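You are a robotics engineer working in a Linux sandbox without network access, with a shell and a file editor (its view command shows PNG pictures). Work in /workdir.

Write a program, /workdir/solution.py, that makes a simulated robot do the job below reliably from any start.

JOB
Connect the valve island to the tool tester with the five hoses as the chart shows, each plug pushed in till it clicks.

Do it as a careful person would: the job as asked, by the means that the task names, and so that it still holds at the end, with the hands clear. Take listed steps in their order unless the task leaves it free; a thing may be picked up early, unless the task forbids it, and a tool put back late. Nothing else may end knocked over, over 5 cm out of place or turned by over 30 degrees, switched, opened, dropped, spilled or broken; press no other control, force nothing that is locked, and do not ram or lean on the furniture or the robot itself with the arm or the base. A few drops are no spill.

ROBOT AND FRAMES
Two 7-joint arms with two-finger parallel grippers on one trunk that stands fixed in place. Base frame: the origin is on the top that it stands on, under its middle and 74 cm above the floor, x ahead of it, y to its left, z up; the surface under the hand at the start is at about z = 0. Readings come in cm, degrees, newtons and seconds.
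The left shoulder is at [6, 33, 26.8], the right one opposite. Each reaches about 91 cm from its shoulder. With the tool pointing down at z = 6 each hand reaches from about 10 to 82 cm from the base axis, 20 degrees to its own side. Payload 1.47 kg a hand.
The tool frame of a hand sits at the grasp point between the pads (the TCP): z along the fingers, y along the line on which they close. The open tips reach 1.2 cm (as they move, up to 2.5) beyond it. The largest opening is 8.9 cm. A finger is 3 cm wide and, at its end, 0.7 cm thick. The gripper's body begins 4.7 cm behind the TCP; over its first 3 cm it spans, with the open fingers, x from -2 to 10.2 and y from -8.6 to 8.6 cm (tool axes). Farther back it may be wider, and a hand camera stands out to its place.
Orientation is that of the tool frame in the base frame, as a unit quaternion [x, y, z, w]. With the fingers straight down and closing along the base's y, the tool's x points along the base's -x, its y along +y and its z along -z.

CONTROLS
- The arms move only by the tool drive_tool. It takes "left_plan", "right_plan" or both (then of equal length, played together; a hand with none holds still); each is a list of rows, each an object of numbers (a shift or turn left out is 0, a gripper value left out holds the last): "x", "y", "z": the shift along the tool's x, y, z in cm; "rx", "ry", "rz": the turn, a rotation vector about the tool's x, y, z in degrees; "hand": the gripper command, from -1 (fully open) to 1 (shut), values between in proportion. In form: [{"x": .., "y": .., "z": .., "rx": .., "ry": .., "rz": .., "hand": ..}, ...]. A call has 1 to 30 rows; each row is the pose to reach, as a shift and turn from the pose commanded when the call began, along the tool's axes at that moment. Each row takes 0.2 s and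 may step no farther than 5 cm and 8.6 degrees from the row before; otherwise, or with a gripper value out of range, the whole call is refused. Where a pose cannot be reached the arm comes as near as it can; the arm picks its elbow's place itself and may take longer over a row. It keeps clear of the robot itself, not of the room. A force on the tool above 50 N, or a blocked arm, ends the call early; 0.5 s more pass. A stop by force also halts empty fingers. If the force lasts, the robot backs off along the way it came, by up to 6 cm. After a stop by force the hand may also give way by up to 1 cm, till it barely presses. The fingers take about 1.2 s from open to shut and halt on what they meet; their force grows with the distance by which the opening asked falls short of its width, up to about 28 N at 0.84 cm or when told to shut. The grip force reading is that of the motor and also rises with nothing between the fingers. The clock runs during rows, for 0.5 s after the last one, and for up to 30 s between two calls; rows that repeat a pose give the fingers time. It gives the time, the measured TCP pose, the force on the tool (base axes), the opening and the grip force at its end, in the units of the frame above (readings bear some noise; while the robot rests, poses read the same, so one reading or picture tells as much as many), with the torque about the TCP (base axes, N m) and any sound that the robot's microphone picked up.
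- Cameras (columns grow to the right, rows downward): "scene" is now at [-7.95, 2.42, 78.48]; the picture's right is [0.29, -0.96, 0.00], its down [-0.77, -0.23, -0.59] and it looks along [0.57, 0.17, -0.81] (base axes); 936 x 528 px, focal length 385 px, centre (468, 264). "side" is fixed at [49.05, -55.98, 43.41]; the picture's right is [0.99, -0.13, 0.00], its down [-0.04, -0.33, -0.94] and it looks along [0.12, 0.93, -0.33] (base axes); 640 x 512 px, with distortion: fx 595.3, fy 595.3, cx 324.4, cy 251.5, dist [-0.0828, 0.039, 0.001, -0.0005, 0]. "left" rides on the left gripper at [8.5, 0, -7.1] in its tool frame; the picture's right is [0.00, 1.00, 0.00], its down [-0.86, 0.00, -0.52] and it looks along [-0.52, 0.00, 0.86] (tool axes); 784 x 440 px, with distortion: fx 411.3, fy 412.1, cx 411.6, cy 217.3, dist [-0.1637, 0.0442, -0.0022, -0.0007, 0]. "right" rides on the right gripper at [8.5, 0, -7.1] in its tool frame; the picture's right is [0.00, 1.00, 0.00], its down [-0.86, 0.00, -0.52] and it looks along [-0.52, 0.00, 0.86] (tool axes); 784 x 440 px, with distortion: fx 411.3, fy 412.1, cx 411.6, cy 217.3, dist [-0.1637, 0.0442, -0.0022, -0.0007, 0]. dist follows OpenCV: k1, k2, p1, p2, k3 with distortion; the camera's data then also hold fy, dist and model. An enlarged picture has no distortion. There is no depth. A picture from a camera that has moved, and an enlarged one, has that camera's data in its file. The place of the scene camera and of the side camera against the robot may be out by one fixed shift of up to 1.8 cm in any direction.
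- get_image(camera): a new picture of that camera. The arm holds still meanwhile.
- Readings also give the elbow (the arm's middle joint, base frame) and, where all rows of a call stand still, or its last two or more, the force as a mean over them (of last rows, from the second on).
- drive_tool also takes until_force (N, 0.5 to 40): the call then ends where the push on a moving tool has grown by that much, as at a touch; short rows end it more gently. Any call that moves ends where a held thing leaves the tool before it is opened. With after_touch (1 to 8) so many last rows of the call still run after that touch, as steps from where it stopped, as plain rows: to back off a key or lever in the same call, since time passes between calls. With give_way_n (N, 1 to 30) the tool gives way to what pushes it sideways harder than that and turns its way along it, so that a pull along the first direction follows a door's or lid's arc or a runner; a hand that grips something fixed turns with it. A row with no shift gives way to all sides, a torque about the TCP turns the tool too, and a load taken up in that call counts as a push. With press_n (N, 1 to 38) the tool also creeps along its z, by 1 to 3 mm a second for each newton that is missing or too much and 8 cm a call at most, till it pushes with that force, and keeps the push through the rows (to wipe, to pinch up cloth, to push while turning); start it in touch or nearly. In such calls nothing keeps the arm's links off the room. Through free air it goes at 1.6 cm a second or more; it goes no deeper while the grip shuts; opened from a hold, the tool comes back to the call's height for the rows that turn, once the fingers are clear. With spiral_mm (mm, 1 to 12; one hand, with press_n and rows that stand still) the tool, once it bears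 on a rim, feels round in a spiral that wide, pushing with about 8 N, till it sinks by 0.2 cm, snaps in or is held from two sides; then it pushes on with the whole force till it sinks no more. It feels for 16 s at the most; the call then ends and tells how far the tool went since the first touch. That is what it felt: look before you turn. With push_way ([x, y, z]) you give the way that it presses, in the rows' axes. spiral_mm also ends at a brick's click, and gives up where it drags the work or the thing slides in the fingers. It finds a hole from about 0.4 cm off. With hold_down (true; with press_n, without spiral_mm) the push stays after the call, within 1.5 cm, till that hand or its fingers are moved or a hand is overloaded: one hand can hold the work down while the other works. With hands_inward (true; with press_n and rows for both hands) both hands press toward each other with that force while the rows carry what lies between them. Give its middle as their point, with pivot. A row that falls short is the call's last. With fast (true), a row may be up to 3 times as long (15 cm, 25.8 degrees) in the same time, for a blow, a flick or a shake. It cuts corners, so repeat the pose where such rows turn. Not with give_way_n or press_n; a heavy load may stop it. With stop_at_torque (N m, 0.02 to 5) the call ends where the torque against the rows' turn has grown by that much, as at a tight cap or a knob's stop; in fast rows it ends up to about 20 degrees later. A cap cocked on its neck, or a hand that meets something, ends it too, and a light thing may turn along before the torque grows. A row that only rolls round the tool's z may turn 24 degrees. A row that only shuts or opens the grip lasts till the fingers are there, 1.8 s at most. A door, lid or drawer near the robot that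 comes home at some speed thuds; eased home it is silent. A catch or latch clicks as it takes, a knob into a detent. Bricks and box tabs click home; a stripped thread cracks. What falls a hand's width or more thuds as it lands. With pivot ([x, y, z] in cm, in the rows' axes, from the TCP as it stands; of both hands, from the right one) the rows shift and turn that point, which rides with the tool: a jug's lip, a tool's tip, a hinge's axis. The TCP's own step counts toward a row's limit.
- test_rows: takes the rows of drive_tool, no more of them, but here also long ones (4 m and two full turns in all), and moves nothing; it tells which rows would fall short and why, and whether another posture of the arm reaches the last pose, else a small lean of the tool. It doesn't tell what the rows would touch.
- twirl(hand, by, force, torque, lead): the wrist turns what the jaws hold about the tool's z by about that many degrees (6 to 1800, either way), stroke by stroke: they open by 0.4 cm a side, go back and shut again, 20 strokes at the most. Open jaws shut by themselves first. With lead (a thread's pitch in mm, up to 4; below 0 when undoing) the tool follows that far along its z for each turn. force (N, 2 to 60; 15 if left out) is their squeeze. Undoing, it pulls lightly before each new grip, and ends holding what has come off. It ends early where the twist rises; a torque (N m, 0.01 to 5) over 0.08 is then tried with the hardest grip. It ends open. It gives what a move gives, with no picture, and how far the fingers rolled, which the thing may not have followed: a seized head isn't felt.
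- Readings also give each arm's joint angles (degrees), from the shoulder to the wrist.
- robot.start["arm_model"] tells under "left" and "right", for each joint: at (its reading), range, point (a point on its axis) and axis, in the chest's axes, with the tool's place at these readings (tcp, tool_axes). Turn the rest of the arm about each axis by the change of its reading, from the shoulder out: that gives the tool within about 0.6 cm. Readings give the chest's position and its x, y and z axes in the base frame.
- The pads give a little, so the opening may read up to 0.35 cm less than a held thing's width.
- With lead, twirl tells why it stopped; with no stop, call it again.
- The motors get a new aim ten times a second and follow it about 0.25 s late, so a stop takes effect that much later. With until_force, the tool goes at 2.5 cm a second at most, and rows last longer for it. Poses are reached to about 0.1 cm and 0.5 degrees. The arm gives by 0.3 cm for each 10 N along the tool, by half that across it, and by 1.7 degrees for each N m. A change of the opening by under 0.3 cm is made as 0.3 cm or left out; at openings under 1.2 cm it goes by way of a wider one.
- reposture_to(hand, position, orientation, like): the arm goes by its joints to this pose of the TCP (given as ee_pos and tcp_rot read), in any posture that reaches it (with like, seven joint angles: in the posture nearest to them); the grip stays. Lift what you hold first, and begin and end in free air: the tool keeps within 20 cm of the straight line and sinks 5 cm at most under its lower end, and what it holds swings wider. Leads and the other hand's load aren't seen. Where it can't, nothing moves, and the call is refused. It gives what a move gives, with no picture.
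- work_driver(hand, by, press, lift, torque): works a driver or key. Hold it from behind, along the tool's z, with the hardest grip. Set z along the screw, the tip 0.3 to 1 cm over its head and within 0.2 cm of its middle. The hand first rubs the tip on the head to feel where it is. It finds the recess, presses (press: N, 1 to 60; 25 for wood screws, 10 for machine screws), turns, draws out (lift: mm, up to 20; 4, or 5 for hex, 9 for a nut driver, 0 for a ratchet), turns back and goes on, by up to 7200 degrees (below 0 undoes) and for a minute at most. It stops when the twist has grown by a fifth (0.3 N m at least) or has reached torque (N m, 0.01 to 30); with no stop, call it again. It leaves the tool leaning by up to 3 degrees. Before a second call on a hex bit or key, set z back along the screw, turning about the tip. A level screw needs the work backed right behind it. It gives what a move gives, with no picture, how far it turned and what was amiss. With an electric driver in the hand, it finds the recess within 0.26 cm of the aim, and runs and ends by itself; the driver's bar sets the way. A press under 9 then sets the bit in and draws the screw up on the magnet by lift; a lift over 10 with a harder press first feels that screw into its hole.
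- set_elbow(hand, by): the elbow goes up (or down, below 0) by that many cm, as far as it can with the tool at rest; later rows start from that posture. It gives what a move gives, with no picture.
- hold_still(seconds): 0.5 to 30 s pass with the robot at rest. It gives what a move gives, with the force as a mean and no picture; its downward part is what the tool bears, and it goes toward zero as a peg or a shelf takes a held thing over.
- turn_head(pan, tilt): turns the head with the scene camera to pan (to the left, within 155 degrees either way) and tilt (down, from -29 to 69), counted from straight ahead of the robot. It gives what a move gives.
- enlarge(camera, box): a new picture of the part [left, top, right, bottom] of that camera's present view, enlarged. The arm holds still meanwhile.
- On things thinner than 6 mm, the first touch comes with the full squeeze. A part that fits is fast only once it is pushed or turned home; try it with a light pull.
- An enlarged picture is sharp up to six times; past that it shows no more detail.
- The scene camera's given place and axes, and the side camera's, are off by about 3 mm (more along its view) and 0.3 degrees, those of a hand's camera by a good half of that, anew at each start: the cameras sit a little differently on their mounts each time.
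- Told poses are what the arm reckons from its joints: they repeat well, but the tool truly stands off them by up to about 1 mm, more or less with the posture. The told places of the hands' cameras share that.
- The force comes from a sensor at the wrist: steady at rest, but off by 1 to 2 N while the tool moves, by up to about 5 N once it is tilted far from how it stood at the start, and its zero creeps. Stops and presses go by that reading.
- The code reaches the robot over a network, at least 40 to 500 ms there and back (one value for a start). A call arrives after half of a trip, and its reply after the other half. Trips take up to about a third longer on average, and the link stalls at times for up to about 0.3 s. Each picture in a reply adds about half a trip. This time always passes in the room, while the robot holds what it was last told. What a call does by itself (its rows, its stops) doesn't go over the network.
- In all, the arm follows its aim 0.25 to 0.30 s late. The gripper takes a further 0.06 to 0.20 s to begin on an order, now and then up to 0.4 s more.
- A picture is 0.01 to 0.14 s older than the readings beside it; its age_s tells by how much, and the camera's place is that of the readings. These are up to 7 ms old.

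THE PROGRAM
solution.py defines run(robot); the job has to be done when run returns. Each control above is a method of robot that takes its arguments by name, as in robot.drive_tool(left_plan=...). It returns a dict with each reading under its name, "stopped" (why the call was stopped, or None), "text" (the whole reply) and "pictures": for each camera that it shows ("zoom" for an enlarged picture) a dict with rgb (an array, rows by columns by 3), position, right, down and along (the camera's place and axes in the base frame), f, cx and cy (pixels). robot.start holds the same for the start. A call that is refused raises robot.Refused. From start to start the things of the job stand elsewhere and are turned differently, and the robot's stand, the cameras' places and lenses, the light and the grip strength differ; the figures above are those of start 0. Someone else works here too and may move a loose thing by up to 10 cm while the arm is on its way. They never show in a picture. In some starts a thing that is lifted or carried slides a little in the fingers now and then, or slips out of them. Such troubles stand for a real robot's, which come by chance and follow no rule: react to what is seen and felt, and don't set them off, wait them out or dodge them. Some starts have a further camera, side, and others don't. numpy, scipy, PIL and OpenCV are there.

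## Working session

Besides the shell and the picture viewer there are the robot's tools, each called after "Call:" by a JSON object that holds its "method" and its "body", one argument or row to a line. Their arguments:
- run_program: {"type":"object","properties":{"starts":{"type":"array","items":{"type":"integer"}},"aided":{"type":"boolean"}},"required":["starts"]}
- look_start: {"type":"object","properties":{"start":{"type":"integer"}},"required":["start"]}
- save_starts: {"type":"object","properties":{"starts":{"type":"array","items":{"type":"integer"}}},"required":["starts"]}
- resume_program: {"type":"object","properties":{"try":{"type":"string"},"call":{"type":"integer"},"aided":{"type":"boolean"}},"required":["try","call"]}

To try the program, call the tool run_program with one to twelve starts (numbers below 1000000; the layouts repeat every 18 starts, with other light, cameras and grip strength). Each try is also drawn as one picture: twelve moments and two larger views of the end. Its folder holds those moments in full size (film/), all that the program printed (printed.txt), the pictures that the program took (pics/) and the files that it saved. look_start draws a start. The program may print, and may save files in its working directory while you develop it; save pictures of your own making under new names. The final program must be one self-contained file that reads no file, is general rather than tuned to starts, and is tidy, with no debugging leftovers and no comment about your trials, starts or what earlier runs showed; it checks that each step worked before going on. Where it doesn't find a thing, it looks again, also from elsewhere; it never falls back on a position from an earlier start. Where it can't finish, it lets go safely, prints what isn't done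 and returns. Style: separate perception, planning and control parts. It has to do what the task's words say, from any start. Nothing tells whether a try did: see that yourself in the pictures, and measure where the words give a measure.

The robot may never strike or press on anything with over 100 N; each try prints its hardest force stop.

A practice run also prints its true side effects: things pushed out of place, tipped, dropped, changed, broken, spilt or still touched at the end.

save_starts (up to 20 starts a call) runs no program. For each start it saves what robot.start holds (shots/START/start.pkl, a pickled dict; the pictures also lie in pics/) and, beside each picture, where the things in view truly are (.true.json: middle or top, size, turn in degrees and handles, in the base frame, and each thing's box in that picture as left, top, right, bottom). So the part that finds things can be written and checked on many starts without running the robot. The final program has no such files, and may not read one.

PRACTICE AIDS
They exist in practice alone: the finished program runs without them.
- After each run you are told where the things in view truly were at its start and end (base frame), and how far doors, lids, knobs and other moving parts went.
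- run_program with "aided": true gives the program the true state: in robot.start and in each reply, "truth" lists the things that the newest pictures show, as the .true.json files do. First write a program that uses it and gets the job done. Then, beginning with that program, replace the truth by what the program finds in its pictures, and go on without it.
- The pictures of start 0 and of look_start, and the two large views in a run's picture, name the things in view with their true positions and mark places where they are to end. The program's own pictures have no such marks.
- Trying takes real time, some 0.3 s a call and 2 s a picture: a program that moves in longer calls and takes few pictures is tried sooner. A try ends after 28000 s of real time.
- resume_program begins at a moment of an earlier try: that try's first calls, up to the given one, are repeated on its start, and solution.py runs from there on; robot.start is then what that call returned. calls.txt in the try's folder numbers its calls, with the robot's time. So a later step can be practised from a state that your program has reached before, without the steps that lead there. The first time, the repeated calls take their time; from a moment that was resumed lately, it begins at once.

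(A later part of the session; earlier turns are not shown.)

View /workdir/tmp/s.jpg

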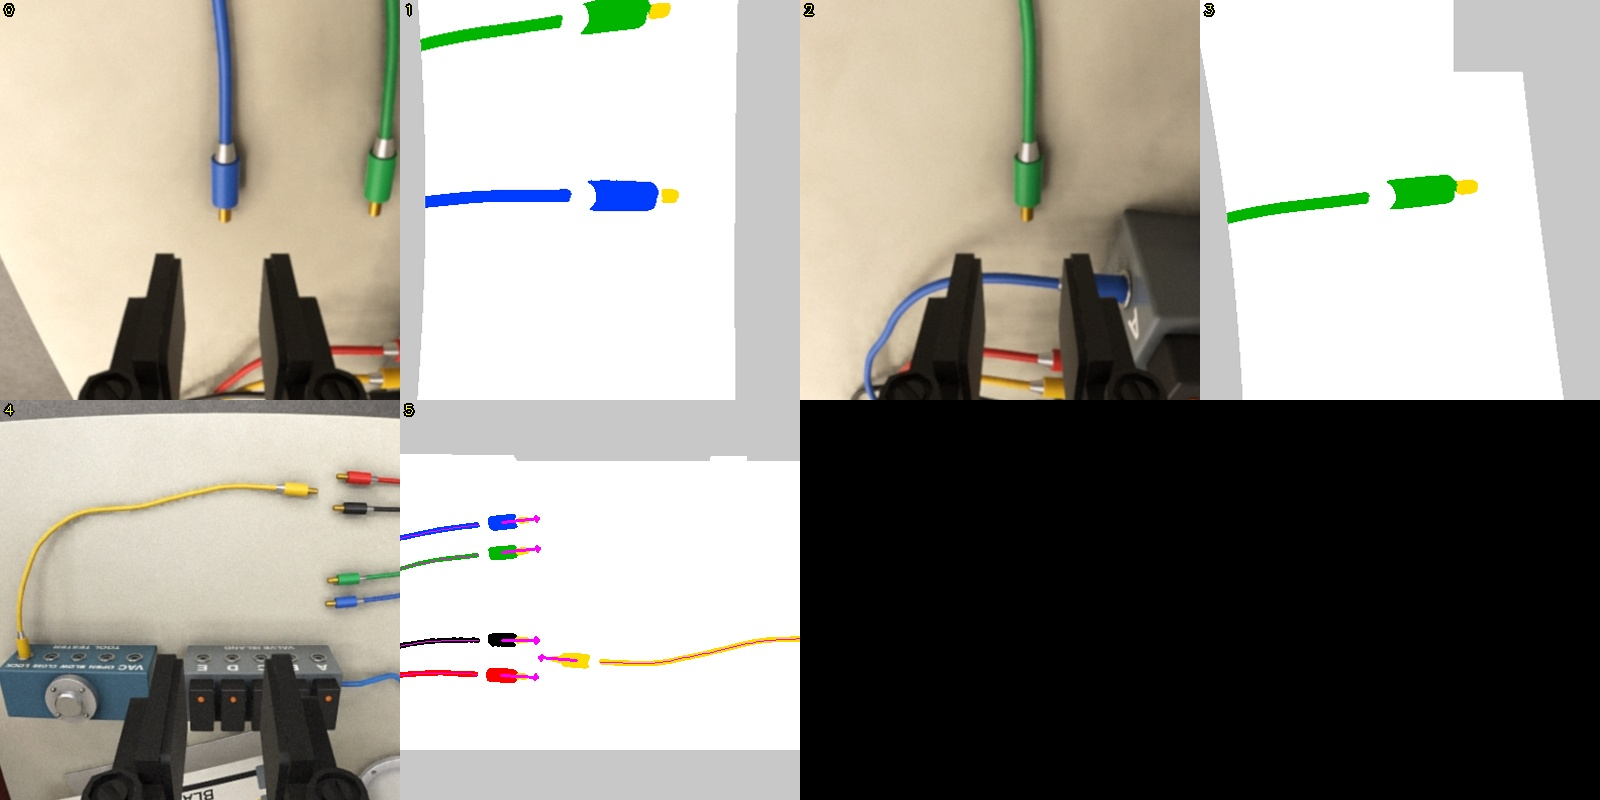

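```bash
cd /workdir && ls && wc -l src/* solution.py && cat tmp/g.sh
```

```text
__pycache__
mk.sh
pics
runs
shots
solution.py
src
start0
tmp
   183 src/1_geometry.py
   432 src/2_perception.py
   216 src/3_planning.py
   212 src/4_control.py
   354 src/5_job.py
    71 src/9_dev.py
  1468 solution.py
  2936 total
#!/bin/bash
for r in "$@"; do echo "== $r"; grep -E '^##|^   (SETB|lanes|again|held|pushed|edges)|REFUS|Error' runs/$r/log.txt | cut -c1-140 | sed -E 's/(\.[0-9]{2})[0-9]{6,}/\1/g; s/np.float64//g' | awk '/^   (again|held|pushed)/{printf "%s",$0;next}{printf "\n%s",$0}'; echo; done
```

```bash
cd /workdir && cat src/1_*.py src/2_*.py
```

```text
"""Connect the valve island to the tool tester with five hoses, as the chart shows.

The left arm does the work and its hand camera does the looking. It finds the ports and reads
their labels and the chart, draws the hoses aside into lanes, so that no finished loop comes to
lie on a loose hose, and then pushes each hose's plugs into their ports till they click.

Lengths are in cm, angles in degrees and forces in newtons. Places are given in the bench frame:
the base frame turned about z, so that x points out of the ports and y along their row.
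"""
from dataclasses import dataclass, field, replace

import cv2
import numpy as np
from scipy import ndimage
from scipy.optimize import linear_sum_assignment
from scipy.spatial.transform import Rotation

# The parts.
HOSE_COUNT = 5
HOSE_LENGTH = 47.0          # between the middles of its plugs
HOSE_WIDTH = 0.6
NIPPLE_LENGTH = 1.3
BODY_LENGTH = 2.7
BODY_WIDTH = 1.44
RING_RADII = (0.73, 1.0)    # the steel ring round a port
RING_HEIGHT = 0.3
HOLE_RADIUS = 0.37

# The hand.
FULL_OPENING = 8.9
FINGER_END = 2.5            # how far nearly shut fingers reach beyond the TCP
FINGER_HALF_WIDTH = 1.5
FINGER_THICKNESS = 0.7
CAMERA_PLACE = np.array([8.5, 0.0, -7.1])
CAMERA_TILT = 31.1

UP = np.array([0.0, 0.0, 1.0])


# ----------------------------------------------------------------------------------------------
# Geometry
# ----------------------------------------------------------------------------------------------

def turn_about_z(angle):
    return Rotation.from_euler("z", angle, degrees=True).as_matrix()


def direction_of(heading):
    return np.array([np.cos(np.radians(heading)), np.sin(np.radians(heading))])


def heading_of(direction):
    return float(np.degrees(np.arctan2(direction[1], direction[0])))


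def wrapped(angle):
    return (angle + 180.0) % 360.0 - 180.0


def tool_axes(heading, lean=0.0, roll=0.0):
    """Fingers down with the camera toward heading; the wrist leans that way and rolls about it."""
    turn = Rotation.from_euler("ZXY", [heading, roll, lean], degrees=True)
    return turn.as_matrix() @ np.diag([1.0, -1.0, -1.0])


@dataclass
class Pose:
    position: np.ndarray
    axes: np.ndarray

    @classmethod
    def placing(cls, tool_point, place, axes):
        """The pose with these axes that brings a point of the tool to a place."""
        return cls(np.asarray(place, float) - axes @ tool_point, axes)

    @classmethod
    def viewing(cls, place, tilt, heading=0.0):
        """The pose that has the hand camera at a place, looking tilt off the vertical."""
        return cls.placing(CAMERA_PLACE, place, tool_axes(heading, tilt - CAMERA_TILT))

    def shifted(self, shift):
        return Pose(self.position + shift, self.axes)

    def backed(self, distance):
        """The pose drawn back along the fingers."""
        return self.shifted(-distance * self.axes[:, 2])

    def apply(self, tool_points):
        return self.position + np.asarray(tool_points) @ self.axes.T


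class Camera:
    """A picture with the place and the lens that it was taken with."""

    def __init__(self, picture, frame):
        self.rgb = np.asarray(picture["rgb"], np.float32)
        self.position = np.asarray(picture["position"], float) @ frame
        self.axes = np.array([picture["right"], picture["down"], picture["along"]], float) @ frame
        self.focal = np.array([picture["f"], picture.get("fy", picture["f"])], float)
        self.centre = np.array([picture["cx"], picture["cy"]], float)
        self.lens = np.asarray(picture.get("dist", np.zeros(5)), float)
        self.free_rows = self.rgb.shape[0]

    def project(self, points):
        """The pixels of points; those far outside the view come out negative."""
        local = (np.asarray(points) - self.position) @ self.axes.T
        depth = np.maximum(local[..., 2], 1e-3)
        x, y = local[..., 0] / depth, local[..., 1] / depth
        outside = x * x + y * y > 2.5
        x, y = np.where(outside, 0.0, x), np.where(outside, 0.0, y)
        r2 = x * x + y * y
        k1, k2, p1, p2, k3 = self.lens
        radial = 1 + r2 * (k1 + r2 * (k2 + r2 * k3))
        bent = np.stack([x * radial + 2 * p1 * x * y + p2 * (r2 + 2 * x * x),
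                         y * radial + 2 * p2 * x * y + p1 * (r2 + 2 * y * y)], axis=-1)
        return np.where(outside[..., None], -100.0, bent * self.focal + self.centre)

    def sample(self, points):
        """The colours seen at a grid of points, and which of the points are in free view."""
        pixels = self.project(points).astype(np.float32)
        colours = cv2.remap(self.rgb, pixels, None, cv2.INTER_LINEAR, borderMode=cv2.BORDER_REPLICATE)
        limits = (self.rgb.shape[1] - 1, self.free_rows - 1)
        return colours, np.all((pixels >= 0) & (pixels <= limits), axis=-1)


def grid(origin, row_axis, rows, column_axis, columns):
    """Points on a plane, as an array of rows by columns by 3."""
    return (np.asarray(origin, float) + np.multiply.outer(rows, row_axis)[:, None]
            + np.multiply.outer(columns, column_axis)[None])


class ArmModel:
    """The kinematics of one arm, in the base frame."""

    def __init__(self, model, chest):
        self.home = np.array(model["at"], float)
        self.limits = np.array(model["range"], float)
        self.points = np.array(model["point"], float) + chest
        self.axes = np.array(model["axis"], float)
        self.axes /= np.linalg.norm(self.axes, axis=1, keepdims=True)
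        self.tool = Pose(np.array(model["tcp"], float) + chest,
                         Rotation.from_matrix(np.array(model["tool_axes"]).T).as_matrix())

    def chain(self, joints):
        """The joints' points and axes, and the tool's pose."""
        turns = Rotation.from_rotvec(self.axes * np.radians(joints - self.home)[:, None]).as_matrix()
        rotation, shift, points, axes = np.eye(3), np.zeros(3), [], []
        for point, axis, turn in zip(self.points, self.axes, turns):
            points.append(rotation @ point + shift)
            axes.append(rotation @ axis)
            shift = shift + rotation @ (point - turn @ point)
            rotation = rotation @ turn
        tool = Pose(rotation @ self.tool.position + shift, rotation @ self.tool.axes)
        return np.array(points), np.array(axes), tool

    def swivel(self, joints):
        """How far the elbow is swung to the right about the line from shoulder to wrist."""
        shoulder, elbow, wrist = self.chain(joints)[0][[1, 3, 5]]
        line = (wrist - shoulder) / np.linalg.norm(wrist - shoulder)
        top = UP - line * line[2]
        return np.degrees(np.arctan2((elbow - shoulder) @ np.cross(line, top), (elbow - shoulder) @ top))

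    def solve(self, pose, swivel, joints):
        """The joint angles near the given ones that reach a pose with that swivel, or None."""
        joints = np.array(joints, float)
        for _ in range(60):
            points, axes, tool = self.chain(joints)
            present = self.swivel(joints)
            error = np.r_[pose.position - tool.position,
                          30 * Rotation.from_matrix(pose.axes @ tool.axes.T).as_rotvec(),
                          20 * np.radians(wrapped(swivel - present))]
            if np.abs(error).max() < 0.05:
                return wrapped(joints)
            jacobian = np.zeros((7, 7))
            jacobian[:3] = np.cross(axes, tool.position - points).T
            jacobian[3:6] = 30 * axes.T
            for joint in range(4):
                jacobian[6, joint] = 2000 * (self.swivel(joints + 0.01 * np.eye(7)[joint]) - present)
            step = np.degrees(np.linalg.solve(jacobian.T @ jacobian + np.eye(7), jacobian.T @ error))
            joints += step * min(1.0, 15 / np.abs(step).max())
        return None


# ----------------------------------------------------------------------------------------------
# Perception: colours
# ----------------------------------------------------------------------------------------------

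COLOURS = ("red", "yellow", "green", "blue", "black")
HUES = np.array([0.0, 52.0, 138.0, 220.0])
BRASS = COLOURS.index("yellow")
BLACK = COLOURS.index("black")
PLAIN = -1


def disc(diameter):
    size = int(round(diameter)) // 2 * 2 + 1
    return cv2.getStructuringElement(cv2.MORPH_ELLIPSE, (size, size))


def opened(mask, diameter):
    return cv2.morphologyEx(mask.astype(np.uint8), cv2.MORPH_OPEN, disc(diameter)) > 0


def closed(mask, diameter):
    return cv2.morphologyEx(mask.astype(np.uint8), cv2.MORPH_CLOSE, disc(diameter)) > 0


def white_of(colours):
    """The colour of the pale ground among some colours."""
    colours = colours.reshape(-1, 3)
    darkest = colours.min(axis=1)
    return np.median(colours[darkest >= 0.8 * np.percentile(darkest, 92)], axis=0) + 1.0


def classify(relative, level=1.0):
    """Each pixel's index in COLOURS, or PLAIN, from its colour relative to the ground's white."""
    hue, saturation, value = cv2.split(cv2.cvtColor(relative.astype(np.float32), cv2.COLOR_RGB2HSV))
    vivid = (saturation > 0.42) & (saturation * value > 0.17 * level)
    nearest = np.abs(wrapped(hue[..., None] - HUES)).argmin(axis=-1)
    # A shadow on the table is warmer in tint than the table, and black plastic is cooler.
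    tint = np.log((relative[..., 2] + 0.02) / (relative[..., 0] + 0.02))
    limit = 0.53 + 2.3 * np.clip(np.minimum(tint, 0.24 - tint), -0.09, 0.08)
    return np.where(vivid, nearest, np.where(value < limit * level, BLACK, PLAIN))


# ----------------------------------------------------------------------------------------------
# Perception: the ports and their labels
# ----------------------------------------------------------------------------------------------

@dataclass(eq=False)
class Port:
    place: np.ndarray           # the middle of its hole, on the box's face
    label: tuple = None


def ring_match(camera, x, ys, zs):
    """How much each point of an upright plane looks like the middle of a port (rows are z)."""
    step = ys[1] - ys[0]
    colours, seen = camera.sample(grid([x, 0, 0], UP, zs, [0, 1, 0], ys))
    brightness = np.log(colours.min(axis=-1) + 12.0)
    sight = camera.position - (x, ys.mean(), zs.mean())
    parallax = -RING_HEIGHT * sight[1:] / sight[0]
    half = int(1.45 / step)
    dz, dy = np.mgrid[-half:half + 1, -half:half + 1] * step
    radius = np.hypot(dy - parallax[0], dz - parallax[1])
    pattern = ((radius > RING_RADII[0]) & (radius < RING_RADII[1])) - 1.0 * (np.hypot(dy, dz) < HOLE_RADIUS)
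    pattern = ndimage.gaussian_filter(pattern, 0.06 / step).astype(np.float32)
    padded = cv2.copyMakeBorder(brightness, half, half, half, half, cv2.BORDER_REPLICATE)
    return np.where(seen, cv2.matchTemplate(padded, pattern, cv2.TM_CCOEFF_NORMED), 0.0)


def ring_volume(cameras, xs, ys, zs):
    """The views' mean ring match over a block of space, indexed by x, z and y."""
    return np.array([np.mean([ring_match(camera, x, ys, zs) for camera in cameras], axis=0) for x in xs])


def find_port_row(cameras, xs, ys, zs, known):
    """The best row of evenly spaced rings beside the known rows, or None."""
    volume = ndimage.maximum_filter(ring_volume(cameras, xs, ys, zs), (1, 2, 2))
    for row in known:
        volume[..., (ys > row[0, 1] - 2.5) & (ys < row[-1, 1] + 2.5)] = 0.0
    best_score, best_row = 0.34, None
    for pitch in np.arange(2.8, 4.6, 0.04):
        shifts = np.round(np.arange(HOSE_COUNT) * pitch / (ys[1] - ys[0])).astype(int)
        rings = np.array([volume[..., shift:shift + len(ys) - shifts[-1]] for shift in shifts])
        score = (rings.min(axis=0) + rings.mean(axis=0)) / 2
        i, k, j = np.unravel_index(score.argmax(), score.shape)
        if score[i, k, j] > best_score and rings[:, i, k, j].min() > 0.27:
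            best_score, best_row = score[i, k, j], np.array([[xs[i], ys[j + shift], zs[k]] for shift in shifts])
    return best_row


def refine_port_row(cameras, row):
    """The row's ports as two close views show them, or None."""
    places = []
    for x, y, z in row:
        xs = x + np.arange(-1.2, 1.21, 0.1)
        ys, zs = y + np.arange(-2.4, 2.41, 0.05), z + np.arange(-2.7, 2.71, 0.05)
        volume = ring_volume(cameras, xs, ys, zs)
        if volume.max() < 0.35:
            return None
        i, k, j = ndimage.center_of_mass(np.maximum(volume - 0.9 * volume.max(), 0))
        places.append([xs[0] + 0.1 * i, ys[0] + 0.05 * j, zs[0] + 0.05 * k])
    places, order = np.array(places), np.arange(len(row))
    slope, start = np.polyfit(order, places, 1)
    line = start + np.outer(order, slope)
    line[:, 2] = places[:, 2].mean()
    return line if np.abs(line - places).max() < 0.4 else None


def lettering(patch):
    """The pale lettering on a dark patch: its picture at a fixed size, and its width by height."""
    grey = cv2.normalize(cv2.GaussianBlur(patch.min(axis=-1), (0, 0), 0.8), None, 0, 255, cv2.NORM_MINMAX)
    _, ink = cv2.threshold(grey.astype(np.uint8), 0, 1, cv2.THRESH_OTSU)
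    _, marks, stats, _ = cv2.connectedComponentsWithStats(ink)
    heights = stats[1:, cv2.CC_STAT_HEIGHT]
    if len(heights) == 0:
        return np.zeros((20, 60)), 1.0
    letters = np.isin(marks, 1 + np.flatnonzero(heights > 0.6 * heights.max()))
    left, top, width, height = cv2.boundingRect(letters.astype(np.uint8))
    picture = cv2.resize(grey[top:top + height, left:left + width], (60, 20), interpolation=cv2.INTER_AREA)
    picture = ndimage.gaussian_filter(picture, 1.0)
    picture -= picture.mean()
    return picture / (np.linalg.norm(picture) + 1e-6), width / height


def port_label(camera, place, pitch):
    """The lettering above a port."""
    points = grid(place, UP, np.arange(3.35, 1.15, -0.03), [0, 1, 0], np.arange(-pitch / 2, pitch / 2, 0.03))
    return lettering(camera.sample(points)[0])


def label_likeness(one, other):
    return float((one[0] * other[0]).sum() - 0.3 * abs(np.log(one[1] / other[1])))


def plug_gap(camera, port, colour, white):
    """How far a plug of that colour stands off its seat in a port, or None if there is none."""
    step = 0.05
    xs = np.arange(0.0, 5.2, step)
    points = grid(port.place + 0.4 * UP, [1, 0, 0], xs, [0, 1, 0], np.arange(-0.55, 0.56, step))
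    colours = cv2.GaussianBlur(camera.sample(points)[0], (0, 0), 1.0)
    share = (classify(colours / white, 0.9) == colour).mean(axis=1)
    ends = np.flatnonzero((xs > BODY_LENGTH - 0.6) & (xs < BODY_LENGTH + 1.6))
    scores = [share[end - 30:end].mean() - share[end:end + 14].mean() for end in ends]
    return xs[ends[np.argmax(scores)]] - BODY_LENGTH if max(scores) > 0.35 else None


# ----------------------------------------------------------------------------------------------
# Perception: the chart
# ----------------------------------------------------------------------------------------------

def box_corners(mask):
    """The corners of a roughly upright box: top left, top right, bottom right, bottom left."""
    picks = [np.argmin(columns + rows), np.argmax(columns - rows),
             np.argmax(columns + rows), np.argmin(columns - rows)]
    return np.float32([[columns[pick], rows[pick]] for pick in picks])


def is_box(mask):
    corners = box_corners(mask)
    width, height = np.linalg.norm(corners[[1, 3]] - corners[0], axis=1)
    return 0.9 * height < width < 4 * height and 0.82 < cv2.contourArea(corners) / mask.sum() < 1.1


def chart_label(colours, mask):
    """The lettering in one of the chart's boxes."""
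    corners = box_corners(mask)
    height = 80
    width = int(height * np.linalg.norm(corners[1] - corners[0]) / np.linalg.norm(corners[3] - corners[0]))
    upright = np.float32([[0, 0], [width, 0], [width, height], [0, height]])
    patch = cv2.warpPerspective(colours, cv2.getPerspectiveTransform(corners, upright), (width, height))
    return lettering(patch[4:-4, 4:-4])


def read_chart(camera, middle):
    """The chart's lines near a place, by colour: each joins two lettered boxes."""
    scale = 12.0
    points = grid(middle, [-0.45, 0, 0.89], np.arange(24, -24, -1 / scale), [0, 1, 0], np.arange(-36, 36, 1 / scale))
    colours, seen = camera.sample(points)
    relative = cv2.GaussianBlur(colours / white_of(colours[seen]), (0, 0), 0.7)
    darkest = relative.min(axis=-1)
    paper = cv2.morphologyEx(darkest, cv2.MORPH_CLOSE, disc(5.5 * scale))
    ink = (darkest < 0.76 * paper) & (darkest < 0.45 * paper + 0.55 * cv2.erode(darkest, disc(0.8 * scale)))
    gaps, _ = ndimage.label(~ink)
    ink |= (np.bincount(gaps.ravel()) < 9 * scale ** 2)[gaps]
    thick = cv2.morphologyEx(ink.astype(np.uint8), cv2.MORPH_OPEN, np.ones((21, 21), np.uint8)) > 0
    boxes, _ = ndimage.label(thick)
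    classes, lines = classify(relative, paper), {}
    for colour in range(len(COLOURS)):
        bars, _ = ndimage.label(opened((classes == colour) & ink & ~thick, 0.4 * scale))
        for number, (_, columns) in enumerate(ndimage.find_objects(bars), 1):
            if columns.stop - columns.start < 8 * scale:
                continue
            near = cv2.dilate((bars == number).astype(np.uint8), np.ones((1, 17), np.uint8)) > 0
            ends = [boxes == box for box in np.unique(boxes[near & thick])]
            if len(ends) == 2 and all(seen[end].all() and is_box(end) for end in ends):
                lines[colour] = [chart_label(colours, end) for end in ends]
    return lines


def is_legible(labels, ports):
    return all(max(label_likeness(label, port.label) for port in ports) > 0.5 for label in labels)


def match_chart(lines, ports):
    """For each colour its two ports, the one with the greater y first; None if a label is unclear."""
    ends = [(colour, label) for colour, labels in lines.items() for label in labels]
    likeness = np.array([[label_likeness(label, port.label) for port in ports] for _, label in ends])
    rows, columns = linear_sum_assignment(-likeness)
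    if likeness[rows, columns].min() < 0.4:
        return None
    wiring = {}
    for row, column in zip(rows, columns):
        wiring.setdefault(ends[row][0], []).append(ports[column])
    return {colour: sorted(pair, key=lambda port: -port.place[1]) for colour, pair in wiring.items()}


# ----------------------------------------------------------------------------------------------
# Perception: the table, the hoses and their plugs
# ----------------------------------------------------------------------------------------------

class Bench:
    """What stands fixed: the two boxes with their ports, and the table."""

    def __init__(self, rows):
        self.rows = rows
        self.ports = [port for row in rows for port in row]
        self.face = max(port.place[0] for port in self.ports)
        self.first, self.last = self.ports[0].place[1], self.ports[-1].place[1]
        self.blocks = []
        for row in rows:
            (x, left, z), right = row[0].place, row[-1].place[1]
            self.blocks.append(np.array([[x - 10, left - 2.4, -5], [x + 0.1, right + 2.4, z + 4.0]]))
            self.blocks.append(np.array([[x - 10, left - 1.6, -5], [x - 0.5, right + 1.6, z + 7.3]]))
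        self.front = self.end = np.inf      # the table's edges in x and in y

    def inside_table(self, points):
        """How far points lie within the table's edges."""
        return ((self.front, self.end) - np.asarray(points)[..., :2]).min(axis=-1)

    def shows(self, points, eye):
        """Which points are on the table, and not behind a box as seen from an eye."""
        shown = (self.inside_table(points) > -0.5) & (points[..., 0] > self.face - 6)
        for block in self.blocks:
            entry, leave = (block[:, None, None] - eye) / (points - eye + 1e-9)
            entry, leave = np.minimum(entry, leave).max(axis=-1), np.maximum(entry, leave).min(axis=-1)
            shown &= entry > np.minimum(leave, 1.0)
        return shown

    def clearance(self, points):
        """The least distance from some points to the boxes."""
        return min(np.linalg.norm(np.maximum(np.maximum(low - points, points - high), 0), axis=-1).min()
                   for low, high in self.blocks)


@dataclass(eq=False)
class Plug:
    colour: int
    middle: np.ndarray          # of its body
    direction: np.ndarray       # toward its tip
    hose: np.ndarray = field(default=None, repr=False)      # points along its hose
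    covered: float = 0.0        # how much of that hose lies under other hoses

    @property
    def tip(self):
        return self.middle + self.direction * (BODY_LENGTH / 2 + NIPPLE_LENGTH)


def patch_points(along, across):
    """Points of a rectangle in a plug's or a finger's own axes."""
    return np.array([(a, b) for a in np.linspace(*along) for b in across])


def placed(points, middle, direction):
    """Such points on the table, for one or for many places and directions."""
    middle, direction = np.asarray(middle)[..., None, :], np.asarray(direction)[..., None, :]
    return middle + points[:, :1] * direction + points[:, 1:] * (direction[..., ::-1] * (-1, 1))


class TableMap:
    """The table as seen from straight above, with each spot's colour."""

    TRACE_STEP = 0.4
    BODY = patch_points((-1.3, 1.3, 9), (-0.58, -0.3, 0.3, 0.58))
    NIPPLE = patch_points((1.95, 2.5, 3), (-0.15, 0.15))
    TAIL = patch_points((-4.4, -2.9, 4), (-0.12, 0.12))
    FERRULE = patch_points((-2.05, -1.85, 2), (-0.1, 0.1))
    AROUND = np.vstack([patch_points((-1.1, 1.1, 4), (-0.92, 0.92)),
                        patch_points((1.7, 2.0, 2), (-0.58, 0.58)),
                        patch_points((-2.0, -1.7, 2), (-0.62, 0.62))])

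    def __init__(self, camera, bench, corner, size, scale):
        self.corner, self.scale, self.eye = np.asarray(corner, float), scale, camera.position
        xs, ys = (np.arange(int(length * scale)) / scale for length in size)
        points = grid([*self.corner, BODY_WIDTH / 2], [1, 0, 0], xs, [0, 1, 0], ys)
        colours, seen = camera.sample(points)
        self.seen = seen & bench.shows(points, camera.position)
        self.white = white_of(colours[self.seen]) if self.seen.any() else np.full(3, 255.0)
        relative = cv2.GaussianBlur(colours / self.white, (0, 0), 0.7)
        darkest = np.where(self.seen, relative.min(axis=-1), 0).astype(np.float32)
        level = cv2.blur(cv2.morphologyEx(darkest, cv2.MORPH_CLOSE, disc(3.5 * scale)), (5, 5))
        classes = np.where(self.seen, classify(relative, np.maximum(level, 0.3)), PLAIN)
        # Thin dark lines are shadows, and thin pale lines in black are highlights.
        black = closed(opened(classes == BLACK, 0.3 * scale), 0.7 * scale)
        self.classes = np.where(np.isin(classes, (BLACK, PLAIN)), np.where(black, BLACK, PLAIN), classes)
        self.bulky = opened(self.classes != PLAIN, 1.05 * scale)
        self.layers = [ndimage.gaussian_filter((self.classes == colour).astype(np.float32), 0.09 * scale)
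                       for colour in range(len(COLOURS))]
        self.things = sum(self.layers)

    def read(self, layer, points, order=1):
        indices = np.moveaxis((np.asarray(points) - self.corner) * self.scale, -1, 0)
        return ndimage.map_coordinates(layer, indices, order=order, output=float)

    def sees(self, points):
        return self.read(self.seen, points, order=0) > 0

    def others(self, colour, points):
        """How far each point is taken up by something of another colour."""
        return self.read(self.things, points) - self.read(self.layers[colour], points)

    def plug_score(self, colour, middles, directions):
        def share(layer, points):
            return self.read(layer, placed(points, middles, directions)).mean(axis=-1)

        own = self.layers[colour]
        body = 0.7 * share(own, self.BODY) + 0.3 * share(self.things, self.BODY)
        return (body - 0.7 * share(own, self.AROUND) + 0.25 * share(self.layers[BRASS], self.NIPPLE)
                + 0.15 * share(own, self.TAIL) - 0.15 * share(own, self.FERRULE))

    def fit_plug(self, colour, middle):
        """The best fit of a plug near a place: its score and the plug."""
        heading, score = 0.0, 0.0
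        for reach, turn, turns in ((0.6, 180.0, 31), (0.24, 12.0, 9), (0.08, 4.0, 9)):
            steps = np.linspace(-reach, reach, 7)
            dx, dy, dh = (part.ravel() for part in np.meshgrid(steps, steps, np.linspace(-turn, turn, turns)))
            middles = middle + np.column_stack([dx, dy])
            scores = self.plug_score(colour, middles, direction_of(heading + dh).T)
            best = scores.argmax()
            middle, heading, score = middles[best], heading + dh[best], scores[best]
        return score, Plug(colour, middle, direction_of(heading))

    def seated_plug(self, colour, port):
        """The plug in a port, at the place on the map where it shows."""
        middle = port.place + (BODY_LENGTH / 2, 0, 0)
        sight = (middle - self.eye) / (middle - self.eye)[2]
        return Plug(colour, (middle + sight * (BODY_WIDTH / 2 - middle[2]))[:2], np.array([-1.0, 0.0]))

    def plugs(self, colour, seated=()):
        """The loose plugs of one colour that lie in view, each with its hose traced."""
        bulk = ndimage.gaussian_filter(self.layers[colour], 0.5 * self.scale)
        peaks = np.argwhere((bulk == ndimage.maximum_filter(bulk, int(1.5 * self.scale))) & (bulk > 0.52))
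        peaks = sorted(peaks, key=lambda peak: -bulk[tuple(peak)])[:8]
        fits = [self.fit_plug(colour, self.corner + peak / self.scale) for peak in peaks]
        found = []
        for score, plug in sorted(fits, key=lambda fit: -fit[0]):
            taken = [point for other in found for point in (other.middle, *other.hose[:-15])]
            apart = (all(np.linalg.norm(plug.middle - point) > 1.3 for point in taken)
                     and all(np.linalg.norm(plug.middle - other.middle) > 3.5 for other in seated))
            if score > 0.75 and apart and len(found) + len(seated) < 2:
                self.trace(plug)
                found.append(plug)
        return found

    def trace(self, plug):
        """Follow a plug's hose as far as it is in view, also under other hoses."""
        own = self.layers[plug.colour]
        point, heading = plug.middle - 2.4 * plug.direction, heading_of(-plug.direction)
        turns, ahead = np.arange(-16.0, 16.1, 2.0), np.array([0.4, 0.9, 1.4, 2.0])
        path, last_seen = [point], 0
        while len(path) * self.TRACE_STEP < HOSE_LENGTH - 5 and (len(path) - last_seen) * self.TRACE_STEP < 8:
            directions = direction_of(heading + turns).T
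            points = placed(np.array([(a, b) for a in ahead for b in (-0.2, 0, 0.2)]), point, directions)
            scores = (self.read(own, points) + 0.2 * self.read(self.things, points)).mean(axis=-1)
            best = np.argmax(scores - 0.004 * np.abs(turns))
            point, heading = point + self.TRACE_STEP * directions[best], heading + turns[best]
            path.append(point)
            if self.read(own, [point])[0] > 0.5:
                last_seen = len(path)
        plug.hose = np.array(path[:max(last_seen, 1)])
        plug.covered = self.TRACE_STEP * float((self.others(plug.colour, plug.hose) > 0.5).sum())

    def hose_at(self, colour, spot):
        """The middle and the direction of a hose near a spot, or None."""
        points = self.corner + np.argwhere(self.classes == colour) / self.scale
        for _ in range(2):
            near = points[np.linalg.norm(points - spot, axis=1) < 1.9]
            if not 1.0 < len(near) / self.scale ** 2 < 3.4:
                return None
            spot = near.mean(axis=0)
        direction = np.linalg.eigh(np.cov(near.T))[1][:, 1]
        slant = (spot - self.eye[:2]) / self.eye[2]
        return spot + slant * (BODY_WIDTH - HOSE_WIDTH) / 2, direction


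def table_edge(camera, origin, outward, along):
    """How far outward from an origin the table ends: where the colour of a strip changes for good."""
    distances = np.arange(0.0, 40.0, 0.2)
    colours, seen = camera.sample(grid(origin, outward, distances, along, np.arange(0.0, 20.0, 0.5)))
    count = np.argmin(np.r_[seen.all(axis=1), False])
    if count < 20:
        return np.inf
    profile = ndimage.median_filter(np.log(np.median(colours[:count], axis=1) + 10), (15, 1), mode="nearest")
    change = np.linalg.norm(profile[6:] - profile[:-6], axis=1)
    sharp = np.flatnonzero(change > max(0.15, 0.4 * change.max()))
    return distances[sharp[0] + 5] if len(sharp) else np.inf


def table_edges(camera, bench):
    """The x of the table's front edge and the y of its end beyond the boxes."""
    x, y = bench.face + 4, bench.last - 6
    return (x + table_edge(camera, [x, bench.first - 15, 0], [1, 0, 0], [0, 1, 0]),
            y + table_edge(camera, [x, y, 0], [0, 1, 0], [1, 0, 0]))


def slid_tip(tip, slide):
    """The likeliest place of a held plug's tip that the camera has seen slide along the tool's x."""
    sight = tip - CAMERA_PLACE
    return tip + slide * np.array([0.4, 0.0, -0.6 * sight[2] / sight[0]])


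def held_tip(camera, hand, depth):
    """Where along the tool's x the held plug's nipple ends, if its axis lies at that depth."""
    along = np.arange(-5.5, -1.0, 0.02)
    points = hand.apply(grid([0, 0, depth], [1, 0, 0], along, [0, 1, 0], np.arange(-0.6, 0.61, 0.04)))
    colours = cv2.GaussianBlur(camera.sample(points)[0], (0, 0), 1.2)
    red, green, blue = np.moveaxis(colours + 4.0, -1, 0)
    brass = (blue < 0.55 * green) & (green < 1.05 * red) & (green > 0.5 * red)
    width = ndimage.median_filter(brass.sum(axis=1) * 0.04, 7)
    rows = np.flatnonzero(width > 0.3)
    return along[rows[0]] if len(rows) > 10 and rows[0] > 0 else None
```

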